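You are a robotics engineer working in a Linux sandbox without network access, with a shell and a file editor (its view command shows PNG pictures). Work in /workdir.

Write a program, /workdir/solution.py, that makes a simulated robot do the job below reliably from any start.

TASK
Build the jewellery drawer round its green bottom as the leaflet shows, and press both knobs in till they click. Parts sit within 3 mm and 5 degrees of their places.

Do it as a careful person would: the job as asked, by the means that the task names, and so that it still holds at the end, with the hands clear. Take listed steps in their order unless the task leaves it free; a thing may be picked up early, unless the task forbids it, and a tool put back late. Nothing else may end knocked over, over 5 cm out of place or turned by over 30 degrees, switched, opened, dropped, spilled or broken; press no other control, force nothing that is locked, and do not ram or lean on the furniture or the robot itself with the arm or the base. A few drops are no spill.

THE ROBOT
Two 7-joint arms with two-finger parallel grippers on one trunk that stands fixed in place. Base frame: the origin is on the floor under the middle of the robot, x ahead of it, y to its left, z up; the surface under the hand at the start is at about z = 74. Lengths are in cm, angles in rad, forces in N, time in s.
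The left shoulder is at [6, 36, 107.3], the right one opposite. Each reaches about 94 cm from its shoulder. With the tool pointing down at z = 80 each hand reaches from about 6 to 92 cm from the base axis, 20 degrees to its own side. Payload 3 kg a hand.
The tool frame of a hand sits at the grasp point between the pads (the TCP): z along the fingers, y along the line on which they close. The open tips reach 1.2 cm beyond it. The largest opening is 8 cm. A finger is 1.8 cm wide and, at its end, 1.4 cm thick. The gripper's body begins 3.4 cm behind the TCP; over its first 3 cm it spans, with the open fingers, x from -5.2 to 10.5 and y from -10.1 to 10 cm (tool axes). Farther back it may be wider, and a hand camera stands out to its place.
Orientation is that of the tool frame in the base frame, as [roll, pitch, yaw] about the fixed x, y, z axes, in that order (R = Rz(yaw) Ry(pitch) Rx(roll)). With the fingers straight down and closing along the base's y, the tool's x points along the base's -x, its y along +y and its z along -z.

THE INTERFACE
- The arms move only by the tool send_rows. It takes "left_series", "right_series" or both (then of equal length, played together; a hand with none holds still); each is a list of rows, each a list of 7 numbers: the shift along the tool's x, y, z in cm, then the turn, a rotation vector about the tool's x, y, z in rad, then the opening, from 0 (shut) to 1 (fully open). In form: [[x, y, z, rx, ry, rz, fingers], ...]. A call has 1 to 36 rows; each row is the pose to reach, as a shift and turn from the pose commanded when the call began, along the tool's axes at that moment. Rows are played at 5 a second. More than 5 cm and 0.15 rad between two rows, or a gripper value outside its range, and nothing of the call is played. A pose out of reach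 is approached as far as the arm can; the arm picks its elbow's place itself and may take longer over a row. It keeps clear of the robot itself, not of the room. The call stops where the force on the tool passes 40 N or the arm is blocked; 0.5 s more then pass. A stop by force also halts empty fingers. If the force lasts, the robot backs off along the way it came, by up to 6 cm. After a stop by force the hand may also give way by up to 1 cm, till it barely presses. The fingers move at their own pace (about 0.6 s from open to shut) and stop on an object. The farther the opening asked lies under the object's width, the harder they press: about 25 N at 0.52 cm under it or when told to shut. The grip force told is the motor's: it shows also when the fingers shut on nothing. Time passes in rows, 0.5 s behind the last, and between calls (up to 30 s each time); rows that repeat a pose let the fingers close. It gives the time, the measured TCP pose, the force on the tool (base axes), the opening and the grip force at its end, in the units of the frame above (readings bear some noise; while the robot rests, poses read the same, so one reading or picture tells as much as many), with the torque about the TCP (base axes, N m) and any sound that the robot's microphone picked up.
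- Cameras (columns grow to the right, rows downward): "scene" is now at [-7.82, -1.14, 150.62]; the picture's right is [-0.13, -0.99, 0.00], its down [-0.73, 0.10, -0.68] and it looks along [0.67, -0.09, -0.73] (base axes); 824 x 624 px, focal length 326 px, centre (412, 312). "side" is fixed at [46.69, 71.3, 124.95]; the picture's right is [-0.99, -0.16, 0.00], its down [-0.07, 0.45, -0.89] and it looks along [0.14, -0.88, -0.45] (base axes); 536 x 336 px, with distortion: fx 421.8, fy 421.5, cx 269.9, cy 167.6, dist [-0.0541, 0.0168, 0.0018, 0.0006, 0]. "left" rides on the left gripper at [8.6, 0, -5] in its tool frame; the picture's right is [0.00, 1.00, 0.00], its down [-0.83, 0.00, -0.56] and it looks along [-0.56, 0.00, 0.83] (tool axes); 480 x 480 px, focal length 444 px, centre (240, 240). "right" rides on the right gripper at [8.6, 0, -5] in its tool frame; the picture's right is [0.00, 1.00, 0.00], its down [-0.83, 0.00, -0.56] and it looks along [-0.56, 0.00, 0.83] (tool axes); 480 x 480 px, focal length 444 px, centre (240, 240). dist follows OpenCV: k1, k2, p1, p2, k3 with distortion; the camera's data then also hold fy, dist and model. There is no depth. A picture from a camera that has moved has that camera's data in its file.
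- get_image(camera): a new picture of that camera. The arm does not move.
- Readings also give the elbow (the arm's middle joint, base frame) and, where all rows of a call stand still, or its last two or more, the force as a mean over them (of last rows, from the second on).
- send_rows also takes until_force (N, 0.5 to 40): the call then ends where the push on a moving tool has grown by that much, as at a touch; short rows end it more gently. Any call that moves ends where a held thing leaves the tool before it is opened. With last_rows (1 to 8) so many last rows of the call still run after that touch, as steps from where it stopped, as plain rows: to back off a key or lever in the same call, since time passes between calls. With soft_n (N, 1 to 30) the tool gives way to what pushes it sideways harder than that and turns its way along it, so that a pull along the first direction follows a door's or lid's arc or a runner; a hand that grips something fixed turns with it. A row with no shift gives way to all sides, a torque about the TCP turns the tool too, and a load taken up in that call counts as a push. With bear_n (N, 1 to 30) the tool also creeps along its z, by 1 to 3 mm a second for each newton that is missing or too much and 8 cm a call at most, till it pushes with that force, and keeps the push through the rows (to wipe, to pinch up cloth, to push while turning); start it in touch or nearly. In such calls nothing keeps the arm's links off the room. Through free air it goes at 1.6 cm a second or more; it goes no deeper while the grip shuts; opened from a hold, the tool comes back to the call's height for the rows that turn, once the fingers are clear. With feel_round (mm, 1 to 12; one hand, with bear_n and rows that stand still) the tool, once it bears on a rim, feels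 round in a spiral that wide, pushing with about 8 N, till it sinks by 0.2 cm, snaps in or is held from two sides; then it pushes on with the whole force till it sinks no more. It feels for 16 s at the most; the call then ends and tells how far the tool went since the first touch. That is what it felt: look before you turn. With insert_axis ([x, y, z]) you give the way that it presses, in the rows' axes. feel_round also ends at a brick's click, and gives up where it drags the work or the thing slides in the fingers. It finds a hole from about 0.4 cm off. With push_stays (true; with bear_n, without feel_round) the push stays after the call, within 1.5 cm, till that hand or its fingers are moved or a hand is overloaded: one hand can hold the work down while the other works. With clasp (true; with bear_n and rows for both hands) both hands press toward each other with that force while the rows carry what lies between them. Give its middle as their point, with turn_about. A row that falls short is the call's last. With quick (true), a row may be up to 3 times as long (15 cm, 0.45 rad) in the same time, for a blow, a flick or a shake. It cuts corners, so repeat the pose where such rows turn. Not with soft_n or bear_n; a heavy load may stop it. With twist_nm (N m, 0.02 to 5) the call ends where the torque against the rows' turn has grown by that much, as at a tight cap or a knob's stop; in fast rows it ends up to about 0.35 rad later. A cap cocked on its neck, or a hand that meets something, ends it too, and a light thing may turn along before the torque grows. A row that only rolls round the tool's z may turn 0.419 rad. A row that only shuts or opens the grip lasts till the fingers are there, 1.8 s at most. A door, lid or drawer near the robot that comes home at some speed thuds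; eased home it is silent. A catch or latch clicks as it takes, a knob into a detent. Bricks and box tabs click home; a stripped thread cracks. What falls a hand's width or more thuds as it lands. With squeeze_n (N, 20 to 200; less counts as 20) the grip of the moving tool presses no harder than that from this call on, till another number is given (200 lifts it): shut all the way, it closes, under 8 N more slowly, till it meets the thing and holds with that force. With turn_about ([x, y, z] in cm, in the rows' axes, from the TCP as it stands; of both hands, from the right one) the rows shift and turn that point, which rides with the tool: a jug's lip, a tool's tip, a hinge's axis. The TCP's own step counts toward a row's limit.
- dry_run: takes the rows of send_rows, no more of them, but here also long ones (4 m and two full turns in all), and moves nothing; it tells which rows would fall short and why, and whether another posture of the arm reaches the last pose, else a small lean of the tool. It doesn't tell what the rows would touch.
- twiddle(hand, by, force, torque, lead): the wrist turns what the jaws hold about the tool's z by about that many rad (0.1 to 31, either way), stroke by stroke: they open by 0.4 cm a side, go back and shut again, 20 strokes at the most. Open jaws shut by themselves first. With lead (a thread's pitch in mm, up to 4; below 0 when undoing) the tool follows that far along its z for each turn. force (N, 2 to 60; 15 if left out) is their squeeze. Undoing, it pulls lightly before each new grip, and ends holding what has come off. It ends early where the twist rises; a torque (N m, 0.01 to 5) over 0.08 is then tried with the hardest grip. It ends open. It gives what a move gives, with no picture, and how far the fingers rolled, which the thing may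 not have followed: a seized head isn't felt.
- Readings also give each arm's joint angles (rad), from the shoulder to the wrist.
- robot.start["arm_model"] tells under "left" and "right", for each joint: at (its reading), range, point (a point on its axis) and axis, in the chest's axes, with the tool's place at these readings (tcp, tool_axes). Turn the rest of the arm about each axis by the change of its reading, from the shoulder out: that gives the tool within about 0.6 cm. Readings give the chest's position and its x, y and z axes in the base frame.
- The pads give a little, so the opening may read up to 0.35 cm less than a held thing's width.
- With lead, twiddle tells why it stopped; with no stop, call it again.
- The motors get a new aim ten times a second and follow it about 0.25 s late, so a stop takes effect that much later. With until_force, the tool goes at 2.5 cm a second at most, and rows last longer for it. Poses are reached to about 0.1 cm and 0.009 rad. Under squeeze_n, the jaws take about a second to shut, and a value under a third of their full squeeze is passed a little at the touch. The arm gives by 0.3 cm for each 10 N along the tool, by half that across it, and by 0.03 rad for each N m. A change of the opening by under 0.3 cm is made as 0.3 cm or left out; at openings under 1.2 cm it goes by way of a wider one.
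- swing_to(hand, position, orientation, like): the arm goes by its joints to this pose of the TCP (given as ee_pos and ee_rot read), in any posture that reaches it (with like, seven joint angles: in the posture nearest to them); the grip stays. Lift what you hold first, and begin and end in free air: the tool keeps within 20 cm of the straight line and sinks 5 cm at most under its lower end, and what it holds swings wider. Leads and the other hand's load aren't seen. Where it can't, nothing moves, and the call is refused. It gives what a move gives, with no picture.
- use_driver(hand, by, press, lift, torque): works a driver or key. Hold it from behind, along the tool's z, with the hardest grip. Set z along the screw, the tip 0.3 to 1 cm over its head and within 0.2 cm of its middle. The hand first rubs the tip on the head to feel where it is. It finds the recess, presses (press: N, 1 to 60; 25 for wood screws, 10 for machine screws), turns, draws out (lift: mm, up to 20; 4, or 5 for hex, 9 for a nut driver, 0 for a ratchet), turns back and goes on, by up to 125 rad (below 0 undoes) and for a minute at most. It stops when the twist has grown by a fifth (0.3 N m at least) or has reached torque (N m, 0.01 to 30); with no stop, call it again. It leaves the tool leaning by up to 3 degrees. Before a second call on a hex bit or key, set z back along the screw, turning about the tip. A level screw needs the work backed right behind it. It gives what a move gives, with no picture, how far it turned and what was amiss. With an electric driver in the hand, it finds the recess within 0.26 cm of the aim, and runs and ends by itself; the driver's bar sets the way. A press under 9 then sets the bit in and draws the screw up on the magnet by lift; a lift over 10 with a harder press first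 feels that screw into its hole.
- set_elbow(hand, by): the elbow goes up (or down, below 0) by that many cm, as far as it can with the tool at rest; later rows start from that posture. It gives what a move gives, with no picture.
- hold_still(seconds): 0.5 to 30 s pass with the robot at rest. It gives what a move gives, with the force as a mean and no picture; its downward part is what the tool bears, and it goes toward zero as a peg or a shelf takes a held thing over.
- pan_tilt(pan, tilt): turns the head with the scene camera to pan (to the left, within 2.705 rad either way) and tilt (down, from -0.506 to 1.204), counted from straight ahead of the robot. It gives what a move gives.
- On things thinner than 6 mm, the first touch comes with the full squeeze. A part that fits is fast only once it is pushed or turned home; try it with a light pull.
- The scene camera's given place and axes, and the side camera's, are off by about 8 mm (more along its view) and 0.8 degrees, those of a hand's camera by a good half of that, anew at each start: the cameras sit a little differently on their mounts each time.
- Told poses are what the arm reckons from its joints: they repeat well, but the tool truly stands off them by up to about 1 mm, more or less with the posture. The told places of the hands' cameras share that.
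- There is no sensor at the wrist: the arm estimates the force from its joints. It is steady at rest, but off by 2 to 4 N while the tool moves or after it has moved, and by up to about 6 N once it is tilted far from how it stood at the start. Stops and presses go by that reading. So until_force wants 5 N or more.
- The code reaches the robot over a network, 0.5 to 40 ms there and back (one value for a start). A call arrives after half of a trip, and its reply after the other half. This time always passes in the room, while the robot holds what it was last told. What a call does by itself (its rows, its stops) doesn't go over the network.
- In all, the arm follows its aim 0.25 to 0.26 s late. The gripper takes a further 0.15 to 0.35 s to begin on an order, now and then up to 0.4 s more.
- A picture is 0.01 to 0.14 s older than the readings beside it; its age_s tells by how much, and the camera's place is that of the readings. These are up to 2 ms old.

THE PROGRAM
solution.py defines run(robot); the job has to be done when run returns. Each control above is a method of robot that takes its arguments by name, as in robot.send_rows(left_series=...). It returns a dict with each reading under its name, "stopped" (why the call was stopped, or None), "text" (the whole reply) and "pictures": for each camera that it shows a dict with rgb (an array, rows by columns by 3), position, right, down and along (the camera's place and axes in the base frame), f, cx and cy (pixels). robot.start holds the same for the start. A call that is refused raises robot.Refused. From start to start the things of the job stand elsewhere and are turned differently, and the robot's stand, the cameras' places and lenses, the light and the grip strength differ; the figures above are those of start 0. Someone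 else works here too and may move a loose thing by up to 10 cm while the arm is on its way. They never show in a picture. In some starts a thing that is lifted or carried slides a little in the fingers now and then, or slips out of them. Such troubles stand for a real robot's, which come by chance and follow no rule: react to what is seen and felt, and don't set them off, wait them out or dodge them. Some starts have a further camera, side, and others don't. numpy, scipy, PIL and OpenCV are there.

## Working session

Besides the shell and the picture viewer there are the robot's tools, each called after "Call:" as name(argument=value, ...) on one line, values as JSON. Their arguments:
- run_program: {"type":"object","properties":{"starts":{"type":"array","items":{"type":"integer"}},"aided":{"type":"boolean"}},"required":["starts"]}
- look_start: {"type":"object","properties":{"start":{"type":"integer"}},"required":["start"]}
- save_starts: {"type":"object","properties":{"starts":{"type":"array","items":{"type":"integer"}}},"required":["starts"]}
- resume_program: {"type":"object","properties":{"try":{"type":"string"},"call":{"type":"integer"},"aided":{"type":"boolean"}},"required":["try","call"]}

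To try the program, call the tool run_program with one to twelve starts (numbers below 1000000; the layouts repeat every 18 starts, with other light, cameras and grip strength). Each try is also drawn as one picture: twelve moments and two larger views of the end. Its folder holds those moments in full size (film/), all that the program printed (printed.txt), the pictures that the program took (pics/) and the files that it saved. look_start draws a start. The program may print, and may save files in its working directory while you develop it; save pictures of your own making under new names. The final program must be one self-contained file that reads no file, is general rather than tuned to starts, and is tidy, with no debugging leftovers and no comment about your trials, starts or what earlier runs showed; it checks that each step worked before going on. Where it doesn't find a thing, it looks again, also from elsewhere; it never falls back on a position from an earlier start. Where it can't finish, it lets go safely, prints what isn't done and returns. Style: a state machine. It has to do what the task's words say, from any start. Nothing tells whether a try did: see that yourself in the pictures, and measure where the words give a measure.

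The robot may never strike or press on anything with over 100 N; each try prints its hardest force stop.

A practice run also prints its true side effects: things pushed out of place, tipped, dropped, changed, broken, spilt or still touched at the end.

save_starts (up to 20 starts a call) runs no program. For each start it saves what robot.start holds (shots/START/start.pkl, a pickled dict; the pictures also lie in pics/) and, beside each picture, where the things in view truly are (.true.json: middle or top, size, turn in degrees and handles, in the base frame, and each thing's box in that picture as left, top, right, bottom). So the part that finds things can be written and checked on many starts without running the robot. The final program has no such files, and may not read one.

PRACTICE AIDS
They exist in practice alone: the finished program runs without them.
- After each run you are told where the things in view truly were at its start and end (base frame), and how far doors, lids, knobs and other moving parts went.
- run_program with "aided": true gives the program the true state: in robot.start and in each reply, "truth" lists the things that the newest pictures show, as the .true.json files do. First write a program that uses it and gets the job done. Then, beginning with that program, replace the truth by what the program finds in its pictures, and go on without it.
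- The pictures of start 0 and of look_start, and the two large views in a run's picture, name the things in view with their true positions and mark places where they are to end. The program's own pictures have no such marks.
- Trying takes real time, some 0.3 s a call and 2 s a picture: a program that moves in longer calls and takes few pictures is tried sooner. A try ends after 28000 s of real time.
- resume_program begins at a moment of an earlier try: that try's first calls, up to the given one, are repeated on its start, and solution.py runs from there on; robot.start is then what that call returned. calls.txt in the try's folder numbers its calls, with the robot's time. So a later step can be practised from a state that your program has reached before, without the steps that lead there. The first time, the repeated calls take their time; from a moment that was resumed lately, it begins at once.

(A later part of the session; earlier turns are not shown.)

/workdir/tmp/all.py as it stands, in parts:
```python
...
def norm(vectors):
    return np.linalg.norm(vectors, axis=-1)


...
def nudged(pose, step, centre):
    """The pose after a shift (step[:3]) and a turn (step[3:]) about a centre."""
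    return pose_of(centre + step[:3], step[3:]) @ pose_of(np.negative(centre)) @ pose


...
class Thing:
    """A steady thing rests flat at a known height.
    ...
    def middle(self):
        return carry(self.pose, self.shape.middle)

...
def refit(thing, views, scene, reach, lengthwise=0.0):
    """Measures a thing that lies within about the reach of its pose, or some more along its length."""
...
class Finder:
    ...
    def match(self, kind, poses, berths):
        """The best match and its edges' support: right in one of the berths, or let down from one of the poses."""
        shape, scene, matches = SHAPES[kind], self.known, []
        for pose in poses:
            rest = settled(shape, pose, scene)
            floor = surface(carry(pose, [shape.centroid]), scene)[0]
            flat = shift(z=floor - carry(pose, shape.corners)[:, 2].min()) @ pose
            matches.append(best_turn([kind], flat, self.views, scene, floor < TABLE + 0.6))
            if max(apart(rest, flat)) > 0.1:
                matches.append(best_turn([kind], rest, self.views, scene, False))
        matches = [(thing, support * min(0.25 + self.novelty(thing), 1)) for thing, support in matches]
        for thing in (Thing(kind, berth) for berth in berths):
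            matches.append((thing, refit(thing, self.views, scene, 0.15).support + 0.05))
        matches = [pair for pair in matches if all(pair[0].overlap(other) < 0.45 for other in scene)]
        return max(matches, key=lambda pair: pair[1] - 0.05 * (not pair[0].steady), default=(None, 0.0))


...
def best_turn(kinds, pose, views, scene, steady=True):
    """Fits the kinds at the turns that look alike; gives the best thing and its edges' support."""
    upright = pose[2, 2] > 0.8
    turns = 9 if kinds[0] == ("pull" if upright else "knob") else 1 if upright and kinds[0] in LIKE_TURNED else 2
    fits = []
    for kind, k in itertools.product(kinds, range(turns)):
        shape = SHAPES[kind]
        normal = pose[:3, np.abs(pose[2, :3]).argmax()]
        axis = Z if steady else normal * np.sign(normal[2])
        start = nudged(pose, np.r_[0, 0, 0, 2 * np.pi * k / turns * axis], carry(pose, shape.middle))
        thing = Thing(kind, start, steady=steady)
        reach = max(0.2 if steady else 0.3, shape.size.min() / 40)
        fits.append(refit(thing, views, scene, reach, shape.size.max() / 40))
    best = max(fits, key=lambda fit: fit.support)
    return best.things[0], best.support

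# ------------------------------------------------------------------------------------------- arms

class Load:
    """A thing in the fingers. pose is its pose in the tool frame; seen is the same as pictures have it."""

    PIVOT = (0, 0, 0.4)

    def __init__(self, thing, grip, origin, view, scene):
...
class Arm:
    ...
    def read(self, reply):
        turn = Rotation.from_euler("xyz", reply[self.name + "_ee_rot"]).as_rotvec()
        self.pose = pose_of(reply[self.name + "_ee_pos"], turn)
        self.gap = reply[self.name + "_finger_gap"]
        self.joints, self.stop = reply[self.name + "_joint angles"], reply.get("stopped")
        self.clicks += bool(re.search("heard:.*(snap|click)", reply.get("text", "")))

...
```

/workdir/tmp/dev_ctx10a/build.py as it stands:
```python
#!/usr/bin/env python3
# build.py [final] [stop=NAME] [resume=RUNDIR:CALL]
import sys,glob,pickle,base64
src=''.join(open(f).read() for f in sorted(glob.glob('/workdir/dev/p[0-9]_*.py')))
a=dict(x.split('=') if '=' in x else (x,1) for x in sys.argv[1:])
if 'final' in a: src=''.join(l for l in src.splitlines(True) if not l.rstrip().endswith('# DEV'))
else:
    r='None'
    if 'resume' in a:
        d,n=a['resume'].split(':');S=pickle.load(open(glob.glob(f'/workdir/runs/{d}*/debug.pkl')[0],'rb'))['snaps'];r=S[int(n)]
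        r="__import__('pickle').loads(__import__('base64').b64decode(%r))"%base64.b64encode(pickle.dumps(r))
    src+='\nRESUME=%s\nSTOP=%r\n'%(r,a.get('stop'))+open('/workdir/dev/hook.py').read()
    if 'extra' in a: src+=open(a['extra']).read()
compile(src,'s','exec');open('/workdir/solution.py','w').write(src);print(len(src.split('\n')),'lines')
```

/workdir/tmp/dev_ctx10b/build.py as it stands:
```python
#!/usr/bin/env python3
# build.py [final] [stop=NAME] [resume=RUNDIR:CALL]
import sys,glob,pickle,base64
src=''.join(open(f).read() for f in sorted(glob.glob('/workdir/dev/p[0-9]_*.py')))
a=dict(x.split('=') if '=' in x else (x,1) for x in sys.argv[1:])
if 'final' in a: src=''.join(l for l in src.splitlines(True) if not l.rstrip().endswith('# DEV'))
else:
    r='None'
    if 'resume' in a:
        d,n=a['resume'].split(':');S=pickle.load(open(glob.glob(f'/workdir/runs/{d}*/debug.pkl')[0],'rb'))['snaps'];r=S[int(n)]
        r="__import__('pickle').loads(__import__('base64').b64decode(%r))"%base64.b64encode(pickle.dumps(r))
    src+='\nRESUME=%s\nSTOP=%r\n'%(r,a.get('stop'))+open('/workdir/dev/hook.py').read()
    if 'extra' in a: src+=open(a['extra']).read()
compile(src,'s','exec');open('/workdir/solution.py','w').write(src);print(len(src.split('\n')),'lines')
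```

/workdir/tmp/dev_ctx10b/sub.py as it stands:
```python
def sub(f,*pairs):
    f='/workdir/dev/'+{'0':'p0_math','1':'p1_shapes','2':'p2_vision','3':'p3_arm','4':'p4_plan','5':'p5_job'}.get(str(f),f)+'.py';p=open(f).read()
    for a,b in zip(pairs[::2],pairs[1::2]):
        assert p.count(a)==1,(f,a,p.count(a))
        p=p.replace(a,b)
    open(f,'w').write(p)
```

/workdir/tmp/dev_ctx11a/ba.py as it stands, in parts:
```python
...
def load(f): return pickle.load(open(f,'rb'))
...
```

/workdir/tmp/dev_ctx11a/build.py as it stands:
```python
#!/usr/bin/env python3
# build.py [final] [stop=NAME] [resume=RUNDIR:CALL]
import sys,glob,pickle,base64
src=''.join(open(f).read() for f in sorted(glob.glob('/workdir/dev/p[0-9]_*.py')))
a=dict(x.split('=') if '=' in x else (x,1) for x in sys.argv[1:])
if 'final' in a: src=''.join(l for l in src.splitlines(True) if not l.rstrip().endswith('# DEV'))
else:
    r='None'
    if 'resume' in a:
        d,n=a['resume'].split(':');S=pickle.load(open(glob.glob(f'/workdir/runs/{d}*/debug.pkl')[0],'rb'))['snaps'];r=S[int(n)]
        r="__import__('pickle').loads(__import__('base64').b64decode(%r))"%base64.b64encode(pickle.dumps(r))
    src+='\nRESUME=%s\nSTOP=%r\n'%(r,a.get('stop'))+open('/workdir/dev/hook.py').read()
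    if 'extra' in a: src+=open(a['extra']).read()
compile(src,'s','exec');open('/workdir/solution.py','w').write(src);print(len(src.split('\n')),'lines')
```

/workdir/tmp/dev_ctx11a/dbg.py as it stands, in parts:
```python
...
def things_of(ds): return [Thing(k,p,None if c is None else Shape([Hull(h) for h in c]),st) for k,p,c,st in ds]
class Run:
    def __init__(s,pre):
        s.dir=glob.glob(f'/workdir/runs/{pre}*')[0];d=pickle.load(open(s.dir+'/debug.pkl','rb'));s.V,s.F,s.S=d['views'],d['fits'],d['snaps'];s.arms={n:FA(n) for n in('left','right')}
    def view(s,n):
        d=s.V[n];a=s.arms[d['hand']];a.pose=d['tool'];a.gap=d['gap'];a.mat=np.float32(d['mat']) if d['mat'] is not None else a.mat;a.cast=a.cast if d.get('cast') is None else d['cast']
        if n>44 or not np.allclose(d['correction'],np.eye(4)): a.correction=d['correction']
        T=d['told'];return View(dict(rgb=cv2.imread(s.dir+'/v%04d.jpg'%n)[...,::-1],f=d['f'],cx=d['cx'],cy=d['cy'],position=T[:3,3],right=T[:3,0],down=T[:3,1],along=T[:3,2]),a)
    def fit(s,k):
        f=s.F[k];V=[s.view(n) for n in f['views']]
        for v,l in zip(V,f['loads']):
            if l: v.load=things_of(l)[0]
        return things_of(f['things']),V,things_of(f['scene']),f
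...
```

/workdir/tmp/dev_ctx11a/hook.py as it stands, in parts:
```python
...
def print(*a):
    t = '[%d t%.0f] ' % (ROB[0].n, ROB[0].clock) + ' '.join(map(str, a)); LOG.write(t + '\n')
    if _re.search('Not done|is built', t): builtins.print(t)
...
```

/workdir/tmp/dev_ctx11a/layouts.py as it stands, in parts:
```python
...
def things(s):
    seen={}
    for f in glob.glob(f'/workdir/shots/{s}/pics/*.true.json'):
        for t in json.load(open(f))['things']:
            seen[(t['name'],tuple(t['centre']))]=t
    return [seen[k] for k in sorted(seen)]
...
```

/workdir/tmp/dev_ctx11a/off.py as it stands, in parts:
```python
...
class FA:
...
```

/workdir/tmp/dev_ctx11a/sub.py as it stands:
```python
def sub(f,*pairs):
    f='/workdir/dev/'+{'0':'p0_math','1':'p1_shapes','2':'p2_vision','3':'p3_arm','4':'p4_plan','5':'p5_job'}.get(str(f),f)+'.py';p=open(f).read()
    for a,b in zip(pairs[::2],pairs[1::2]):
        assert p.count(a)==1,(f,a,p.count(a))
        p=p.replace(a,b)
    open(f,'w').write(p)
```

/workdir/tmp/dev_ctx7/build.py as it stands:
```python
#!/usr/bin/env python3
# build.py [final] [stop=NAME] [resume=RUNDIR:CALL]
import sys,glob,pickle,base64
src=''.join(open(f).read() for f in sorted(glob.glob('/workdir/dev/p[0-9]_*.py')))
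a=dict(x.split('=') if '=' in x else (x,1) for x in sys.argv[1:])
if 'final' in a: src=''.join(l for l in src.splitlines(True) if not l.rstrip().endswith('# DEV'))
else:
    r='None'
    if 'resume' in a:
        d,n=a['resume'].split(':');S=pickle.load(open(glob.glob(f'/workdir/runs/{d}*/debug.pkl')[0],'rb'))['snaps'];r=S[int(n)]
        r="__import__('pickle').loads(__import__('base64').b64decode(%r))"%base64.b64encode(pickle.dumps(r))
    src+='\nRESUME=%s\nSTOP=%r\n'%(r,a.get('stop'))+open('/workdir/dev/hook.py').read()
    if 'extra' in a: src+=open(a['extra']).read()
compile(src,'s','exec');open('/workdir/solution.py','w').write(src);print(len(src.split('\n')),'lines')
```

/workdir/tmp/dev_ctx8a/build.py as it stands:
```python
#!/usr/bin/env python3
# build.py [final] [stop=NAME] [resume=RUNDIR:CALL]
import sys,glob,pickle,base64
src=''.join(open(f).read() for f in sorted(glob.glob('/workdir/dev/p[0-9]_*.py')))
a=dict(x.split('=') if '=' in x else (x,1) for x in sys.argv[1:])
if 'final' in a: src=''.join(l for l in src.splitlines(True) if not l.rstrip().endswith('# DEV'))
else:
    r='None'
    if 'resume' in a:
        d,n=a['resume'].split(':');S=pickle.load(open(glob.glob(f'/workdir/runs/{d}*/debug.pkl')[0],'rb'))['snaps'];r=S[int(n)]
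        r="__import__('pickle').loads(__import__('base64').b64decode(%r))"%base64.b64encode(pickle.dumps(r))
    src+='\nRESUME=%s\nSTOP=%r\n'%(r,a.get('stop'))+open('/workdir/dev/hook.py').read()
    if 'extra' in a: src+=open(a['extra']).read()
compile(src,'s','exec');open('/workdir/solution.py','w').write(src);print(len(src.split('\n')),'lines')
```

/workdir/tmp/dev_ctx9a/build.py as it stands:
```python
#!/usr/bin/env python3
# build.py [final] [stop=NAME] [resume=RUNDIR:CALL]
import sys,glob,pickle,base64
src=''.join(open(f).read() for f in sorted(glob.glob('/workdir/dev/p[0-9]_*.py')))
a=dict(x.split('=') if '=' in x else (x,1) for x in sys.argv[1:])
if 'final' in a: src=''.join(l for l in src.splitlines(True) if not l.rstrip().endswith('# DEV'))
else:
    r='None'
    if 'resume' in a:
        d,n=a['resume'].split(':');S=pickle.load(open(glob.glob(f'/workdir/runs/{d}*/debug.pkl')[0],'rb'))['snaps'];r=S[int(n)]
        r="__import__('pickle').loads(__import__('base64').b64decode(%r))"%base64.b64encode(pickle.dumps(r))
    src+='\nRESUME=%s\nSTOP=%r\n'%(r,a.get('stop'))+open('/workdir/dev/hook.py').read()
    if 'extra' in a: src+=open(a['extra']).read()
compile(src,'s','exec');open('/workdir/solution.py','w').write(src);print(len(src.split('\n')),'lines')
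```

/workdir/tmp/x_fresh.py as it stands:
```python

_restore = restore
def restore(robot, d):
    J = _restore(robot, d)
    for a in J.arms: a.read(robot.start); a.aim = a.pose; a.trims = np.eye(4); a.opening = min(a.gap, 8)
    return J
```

```bash
cd /workdir && export OMP_NUM_THREADS=1 OPENBLAS_NUM_THREADS=1 && cat > tmp/v1.py <<'E'
exec(open('/workdir/dev/dbg.py').read())
R=Run('038_start116')
out=[]
for k,f in enumerate(R.F):
    if k>135: break
    if f['things'][0][0]=='left side':
        p=f['things'][0][1];t=Thing('left side',p)
        out.append((k,f['views'],t.middle.round(1),'up',p[2,:3].round(1),'len',p[:3,1].round(1),round(f.get('support',0),2)))
print(R.F[0].keys())
import re
L=open(R.dir+'/log.txt').read();sup={int(a):b for a,b in re.findall(r'fit(\d+) .*? sup (\S+)',L)}
last=None
for o in out:
    key=(tuple(o[1]),tuple(o[4].round()),tuple(o[6].round()))
    if last and key!=last[0]: print(*last[1][:7],sup.get(last[1][0]))
    last=(key,o)
print(*last[1][:7],sup.get(last[1][0]))
for n in sorted(R.V):
    if 160<n<256: print(n,[(x['centre'],x['yaw'],x['tilt']) for x in R.V[n]['truth'] if ('side' in x['name'] and abs(x['centre'][1]-15)>.2)],end='; ') if n in(165,184,208,241,254) else 0
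E
python3 tmp/v1.py | cut -c1-300 | head -50
```

```text
dict_keys(['things', 'start', 'views', 'spread', 'loads', 'scene', 'state'])
15 [182, 184] [70.2 18.1 75.7] up [-1.  -0.  -0.1] len [ 1. -0. -0.] 0.65/0.59
23 [187] [70.  18.1 75.3] up [-1. -0. -0.] len [ 1. -0. -0.] 0.75/0.71
27 [187, 189] [70.  18.1 75.4] up [-1. -0. -0.] len [ 1. -0. -0.] 0.70/0.62
30 [193] [70.1 18.2 75.4] up [-1.  -0.   0.1] len [ 1. -0. -0.] 0.61/0.19
33 [195] [69.6 18.2 76.6] up [-1.  -0.   0.1] len [ 1. -0. -0.] 0.61/0.20
34 [195] [68.4 17.9 73.2] up [-0.8 -0.6  0.1] len [ 0.8 -0.1 -0.6] 0.15/0.15
45 [195] [69.8 18.4 79.5] up [-0.9  0.4  0.1] len [0.9 0.  0.4] 0.19/0.09
46 [195] [69.3 18.5 80.7] up [-0.8  0.6  0.1] len [0.8 0.  0.6] 0.00/0.00
47 [195] [68.1 17.9 72.8] up [-0.8 -0.6  0.1] len [ 0.8 -0.1 -0.6] 0.15/0.09
54 [195] [69.8 18.3 78.3] up [-0.9  0.4  0.1] len [0.9 0.  0.4] 0.14/0.04
55 [195] [69.4 18.4 80.1] up [-0.8  0.6  0.1] len [0.8 0.  0.6] 0.39/0.00
56 [195] [68.2 17.9 72. ] up [-0.8 -0.6  0.1] len [ 0.8 -0.1 -0.6] 0.13/0.11
63 [195] [69.8 18.2 77.6] up [-0.9  0.3  0.1] len [ 0.9 -0.   0.3] 0.14/0.02
64 [195] [69.  18.4 79.9] up [-0.8  0.6  0.1] len [0.8 0.  0.6] 0.35/0.00
66 [206, 208] [54.  26.1 74.4] up [-1. -0. -0.] len [ 0.  1. -0.] 0.65/0.60
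68 [211] [54.  26.  74.4] up [-1. -0. -0.] len [ 0.  1. -0.] 0.69/0.66
69 [211, 213] [54.  26.  74.3] up [-1. -0. -0.] len [ 0.  1. -0.] 0.66/0.55
72 [217] [54.1 26.  74.5] up [-1. -0. -0.] len [ 0.  1. -0.] 0.66/0.59
73 [222] [ 45.4 -12.7  95.7] up [-0. -0.  1.] len [ 1. -0. -0.] 0.63/0.52
75 [233, 235] [53.9 25.9 74.4] up [-1. -0. -0.] len [ 0.  1. -0.] 0.68/0.65
85 [244] [53.9 26.  74.3] up [-1. -0. -0.] len [ 0.  1. -0.] 0.91/0.89
86 [244, 246] [53.9 26.  74.3] up [-1. -0. -0.] len [ 0.  1. -0.] 0.83/0.81
89 [250] [53.8 26.  74.3] up [-1.  0. -0.] len [0. 1. 0.] 0.80/0.62
104 [254] [45.6 13.  92. ] up [ 0. -0.  1.] len [ 0.9 -0.4 -0. ] 0.34/0.12
105 [254] [45.8 13.7 92. ] up [ 0. -0.  1.] len [ 0.8 -0.6 -0. ] 0.05/0.00
116 [254] [45.4 12.5 92. ] up [ 0. -0.  1.] len [ 0.9 -0.5 -0. ] 0.10/0.03
117 [254] [46.4  7.3 92. ] up [-0. -0.  1.] len [ 0.8  0.6 -0. ] 0.27/0.09
127 [254] [45.5 12.  92. ] up [ 0. -0.  1.] len [ 0.9 -0.5 -0. ] 0.12/0.02
135 [257] [45.5 11.2 92.2] up [ 0. -0.  1.] len [ 1. -0. -0.] 0.64/0.30
165 [([72.6, 20.4, 75.8], 90.0, 90)]; 184 [([70.3, 18.1, 75.8], 89.0, 90)]; 208 [([54.1, 26.0, 74.5], -180.0, 90)]; 241 [([54.0, 25.9, 74.5], 180.0, 90)]; 254 [([45.3, 11.2, 92.0], 90.0, 179)]; 
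```

```bash
cd /workdir && export OMP_NUM_THREADS=1 OPENBLAS_NUM_THREADS=1 && cat > tmp/f1.py <<'E'
exec(open('/workdir/dev/dbg.py').read())
import re
for d in sorted(glob.glob('/workdir/runs/0[23]*/log.txt')):
    L=open(d).read()
    ev=re.findall(r'\[(\d+) t\d+\] found the (left side|right side|end|face|long divider|short divider) at \[(.*)\]',L)
    if not ev: continue
    R=Run(d.split('/')[-2]+'/../'+d.split('/')[-2]) if 0 else None
    R=Run.__new__(Run);R.dir=d[:-8];D=pickle.load(open(R.dir+'/debug.pkl','rb'));R.V,R.F,R.S=D['views'],D['fits'],D['snaps'];R.arms={n:FA(n) for n in('left','right')}
    for n,kind,pos in ev:
        n=int(n);pos=np.array(pos.split(),float)
        if n not in R.S: continue
        s=R.S[n];loose=things_of(s['loose']);t=min((x for x in loose if x.kind==kind),key=lambda x:norm(x.middle-pos))
        if t.upright: continue
        sc=things_of(s['fixed'])+[x for x in loose if x is not t]+things_of(s['built'].values())
        try: V=[R.view(k) for k in sorted(R.V) if k<=n][-3:]
        except Exception as e: print('skip',e);continue
        out=[]
        for turn in (0*X,np.pi*X,np.pi*Y,np.pi*Z):
            p=replace(t,pose=t.pose@nudged(np.eye(4),np.r_[0,0,0,turn],t.shape.middle));f=refit(p,V,sc,.15)
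            out.append((f.support,f.count))
        thin=t.shape.size.argmin()
        print(d.split('/')[-2],n,kind,'thin-up %.1f'%t.pose[2,thin],t.steady,' | '.join('%.2f %d %.0f'%(a,b,(a-.3)*b) for a,b in out),'best',int(np.argmax([(a-.3)*b for a,b in out])),flush=True)
E
timeout 560 python3 tmp/f1.py | cut -c1-170
```

```text
023_start50 223 end thin-up 1.0 True 0.77 692 326 | 0.35 1247 66 | 0.64 686 233 | 0.41 1187 127 best 0
023_start50 300 end thin-up 1.0 True 0.73 698 300 | 0.36 1192 67 | 0.66 694 253 | 0.41 1269 138 best 0
025_start59 146 face thin-up 0.9 False 0.66 1364 487 | 0.40 856 84 | 0.39 1457 136 | 0.39 890 76 best 0
025_start63 112 face thin-up 0.9 False 0.54 1301 317 | 0.34 819 29 | 0.42 1257 152 | 0.34 868 31 best 0
031_start5013 395 end thin-up 0.9 False 0.86 728 406 | 0.38 1280 103 | 0.69 691 271 | 0.48 1279 230 best 0Traceback (most recent call last):
  File "/workdir/tmp/f1.py", line 12, in <module>
    s=R.S[n];loose=things_of(s['loose']);t=min((x for x in loose if x.kind==kind),key=lambda x:norm(x.middle-pos))
                                           ~~~^^^^^^^^^^^^^^^^^^^^^^^^^^^^^^^^^^^^^^^^^^^^^^^^^^^^^^^^^^^^^^^^^^^^
ValueError: min() iterable argument is empty
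```

```bash
cd /workdir && export OMP_NUM_THREADS=1 OPENBLAS_NUM_THREADS=1 && sed -i 's/key=lambda x:norm(x.middle-pos))/key=lambda x:norm(x.middle-pos),default=None)/; s/if t.upright: continue/if t is None or t.upright: continue/; s#runs/0\[23\]\*/log#runs/0[123]*/log#' tmp/f1.py && timeout 560 python3 tmp/f1.py 2>&1 | cut -c1-170 | tail -22
```

```text
018_start40 152 face thin-up 1.0 True 0.68 1567 590 | 0.46 988 154 | 0.47 1473 255 | 0.49 875 167 best 0
023_start50 223 end thin-up 1.0 True 0.77 692 326 | 0.35 1247 66 | 0.64 686 233 | 0.41 1187 127 best 0
023_start50 300 end thin-up 1.0 True 0.73 698 300 | 0.36 1192 67 | 0.66 694 253 | 0.41 1269 138 best 0
025_start59 146 face thin-up 0.9 False 0.66 1364 487 | 0.40 856 84 | 0.39 1457 136 | 0.39 890 76 best 0
025_start63 112 face thin-up 0.9 False 0.54 1301 317 | 0.34 819 29 | 0.42 1257 152 | 0.34 868 31 best 0
031_start5013 395 end thin-up 0.9 False 0.86 728 406 | 0.38 1280 103 | 0.69 691 271 | 0.48 1279 230 best 0
032_start5013 341 end thin-up 0.9 False 0.80 741 374 | 0.35 1291 69 | 0.63 702 232 | 0.45 1294 188 best 0
032_start5013 447 end thin-up 1.0 True 0.71 701 291 | 0.30 1250 -3 | 0.62 663 210 | 0.33 1125 37 best 0
035_start114 380 short divider thin-up 0.6 False 0.73 384 165 | 0.62 426 136 | 0.62 426 136 | 0.73 384 165 best 0
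038_start116 165 left side thin-up -1.0 False 0.68 539 207 | 0.59 524 151 | 0.68 1061 401 | 0.34 1003 41 best 2
038_start116 430 left side thin-up -1.0 False 0.76 511 234 | 0.63 500 165 | 0.36 1005 62 | 0.37 961 68 best 0
038_start116 462 left side thin-up -1.0 False 0.72 521 221 | 0.63 461 154 | 0.35 960 52 | 0.33 935 32 best 0
```

```bash
cd /workdir && export OMP_NUM_THREADS=1 OPENBLAS_NUM_THREADS=1 && cat > tmp/e.py <<'E'
import sys;sys.path.insert(0,'/workdir/dev')
from sub import sub
sub(2,'''        return max(matches, key=lambda pair: pair[1] - 0.05 * (not pair[0].steady), default=(None, 0.0))
''','''        best, support = max(matches, key=lambda pair: pair[1] - 0.05 * (not pair[0].steady), default=(None, 0.0))
        if best and (kind == "cover" or (shape.size.max() > 10 and not best.upright)):
            best = way_round(best, self.views, scene)
        return best, support
''','''    best = max(fits, key=lambda fit: fit.support)
    return best.things[0], best.support
''','''    best = max(fits, key=lambda fit: fit.support)
    return best.things[0], best.support


def way_round(thing, views, scene):
    """A flat thing turned so that it explains the most edges, since the outline of its plain face fits both."""
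    flips = [nudged(np.eye(4), np.r_[0, 0, 0, np.pi * axis], thing.shape.middle) for axis in (0 * X, X, Y, Z)]
    fits = [refit(replace(thing, pose=thing.pose @ flip), views, scene, 0.15) for flip in flips]
    return max(fits, key=lambda fit: (fit.support - 0.3) * fit.count).things[0]
''')
E
python3 tmp/e.py; sed 's/left side|right side|end|face|long divider|short divider/cover/; s/if t is None or t.upright/if t is None/' tmp/f1.py > tmp/f2.py; timeout 560 python3 tmp/f2.py 2>&1 | cut -c1-130 | tail -22; python3 dev/build.py "stop=end" resume=fake116:147 extra=tmp/x_fresh.py
```

```text
017_start24 638 cover thin-up 1.0 True 0.76 601 279 | 0.32 854 20 | 0.32 854 20 | 0.76 601 279 best 0
018_start45 520 cover thin-up 1.0 True 0.69 606 236 | 0.37 857 56 | 0.37 857 56 | 0.69 606 236 best 0
021_start43 572 cover thin-up 1.0 False 0.82 390 202 | 0.43 561 73 | 0.43 561 73 | 0.82 390 202 best 0
023_start49 544 cover thin-up 1.0 True 0.83 561 296 | 0.42 735 86 | 0.42 735 86 | 0.83 561 296 best 0
023_start51 719 cover thin-up 1.0 True 0.76 565 261 | 0.40 756 77 | 0.40 756 77 | 0.76 565 261 best 0
025_start61 575 cover thin-up 1.0 False 0.76 598 275 | 0.49 852 159 | 0.49 852 159 | 0.76 598 275 best 0
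025_start67 538 cover thin-up 1.0 True 0.80 605 303 | 0.42 816 98 | 0.42 816 98 | 0.80 605 303 best 0
026_start74 619 cover thin-up 1.0 True 0.78 613 294 | 0.42 852 98 | 0.42 852 98 | 0.78 613 294 best 3
026_start74 655 cover thin-up 1.0 True 0.80 540 272 | 0.46 766 122 | 0.46 766 122 | 0.80 540 272 best 0
026_start80 685 cover thin-up 1.0 True 0.76 551 252 | 0.41 749 79 | 0.41 749 79 | 0.76 551 252 best 0
026_start81 520 cover thin-up 1.0 True 0.78 607 294 | 0.40 858 84 | 0.40 858 84 | 0.78 607 294 best 0
027_start92 544 cover thin-up 1.0 True 0.67 626 230 | 0.37 851 59 | 0.37 851 59 | 0.67 626 230 best 0
031_start102 659 cover thin-up 1.0 True 0.66 551 198 | 0.40 646 63 | 0.40 646 63 | 0.66 551 198 best 3
031_start88 1086 cover thin-up 1.0 True 0.00 0 -0 | 0.00 0 -0 | 0.00 0 -0 | 0.00 0 -0 best 0
031_start96 535 cover thin-up 1.0 True 0.79 570 277 | 0.43 823 110 | 0.43 823 110 | 0.79 570 277 best 0
035_start112 571 cover thin-up 1.0 True 0.81 605 306 | 0.44 858 124 | 0.44 858 124 | 0.81 605 306 best 0
2682 lines
```

Call:
resume_program(try="036_start116", call=147, aided=true)

```text
start 116: the program ran to its end; ended at 350 s after 110 calls; force stops 0; side effects: none; picture: runs/039_start116/film.png
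truly, at the start (base frame, cm): lined drawer bottom middle [72.0, -1.2, 74.2], turned -114.0 degrees; drawer face middle [59.3, -3.3, 76.5], turned -90.0 degrees; drawer end middle [51.2, -2.0, 76.8], turned -90.0 degrees; drawer side middle [73.3, 19.5, 76.8], turned -90.0 degrees; short divider middle [73.3, 28.0, 75.6], turned -90.0 degrees; drawer side middle [73.3, 15.0, 76.8], turned -90.0 degrees; short divider middle [73.3, 23.8, 75.6], turned -90.0 degrees; long divider middle [60.8, 22.5, 75.6], turned -90.0 degrees; ring roll middle [70.0, -17.5, 75.4], turned -127.0 degrees; ring roll middle [77.3, -19.9, 75.4], turned 154.0 degrees; ring roll middle [76.4, -31.9, 75.4], turned 62.0 degrees; watch pillow middle [86.8, -33.5, 75.8], turned -129.0 degrees; small cover middle [54.3, -24.1, 74.5], turned -133.0 degrees; drawer pull middle [57.3, 14.8, 76.1], turned -53.0 degrees; small cover middle [55.4, -33.7, 74.5], turned 87.0 degrees; drawer pull middle [49.9, 11.6, 76.1], turned -129.0 degrees
truly, at the end (base frame, cm): lined drawer bottom middle [66.8, -1.4, 74.2], turned -94.0 degrees; drawer face middle [60.1, -0.9, 76.5], turned -94.0 degrees; drawer end middle [51.2, -2.0, 76.8], turned -90.0 degrees; drawer side middle [68.2, 8.4, 76.5], turned -93.0 degrees; short divider middle [73.3, 28.0, 75.6], turned -90.0 degrees; drawer side middle [66.9, -11.2, 76.5], turned -94.0 degrees; short divider middle [73.3, 23.8, 75.6], turned -90.0 degrees; long divider middle [60.8, 22.5, 75.6], turned -90.0 degrees; ring roll middle [70.0, -17.5, 75.4], turned -127.0 degrees; ring roll middle [77.3, -19.9, 75.4], turned 154.0 degrees; ring roll middle [76.4, -31.9, 75.4], turned 62.0 degrees; watch pillow middle [86.8, -33.5, 75.8], turned -129.0 degrees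; small cover middle [54.3, -24.1, 74.5], turned -133.0 degrees; drawer pull middle [57.3, 14.8, 76.1], turned -53.0 degrees; small cover middle [55.4, -33.7, 74.5], turned 87.0 degrees; drawer pull middle [49.9, 11.6, 76.1], turned -129.0 degrees
[257 t350] Not done: end, long divider, left divider, right divider, back roll, middle roll, front roll, pillow, front cover, back cover, front knob, back knob, left pull, right pull
```

```bash
cd /workdir && cp -r dev tmp/dev_ctx11b && python3 dev/build.py final && wc solution.py && awk 'length>120' solution.py | wc -l && grep -n -i -E "DEV|debug|truth|trial|TODO|open\(|pickle" solution.py | head -20; python3 -c "import ast;ast.parse(open('solution.py').read())"; python3 -m pyflakes solution.py 2>&1 | head
```

```text
2589 lines
  2588  15755 128649 solution.py
0
655:    shifts and turns are standard deviations along and about the x, y and z of the given axes.
python3.13: No module named pyflakes
```

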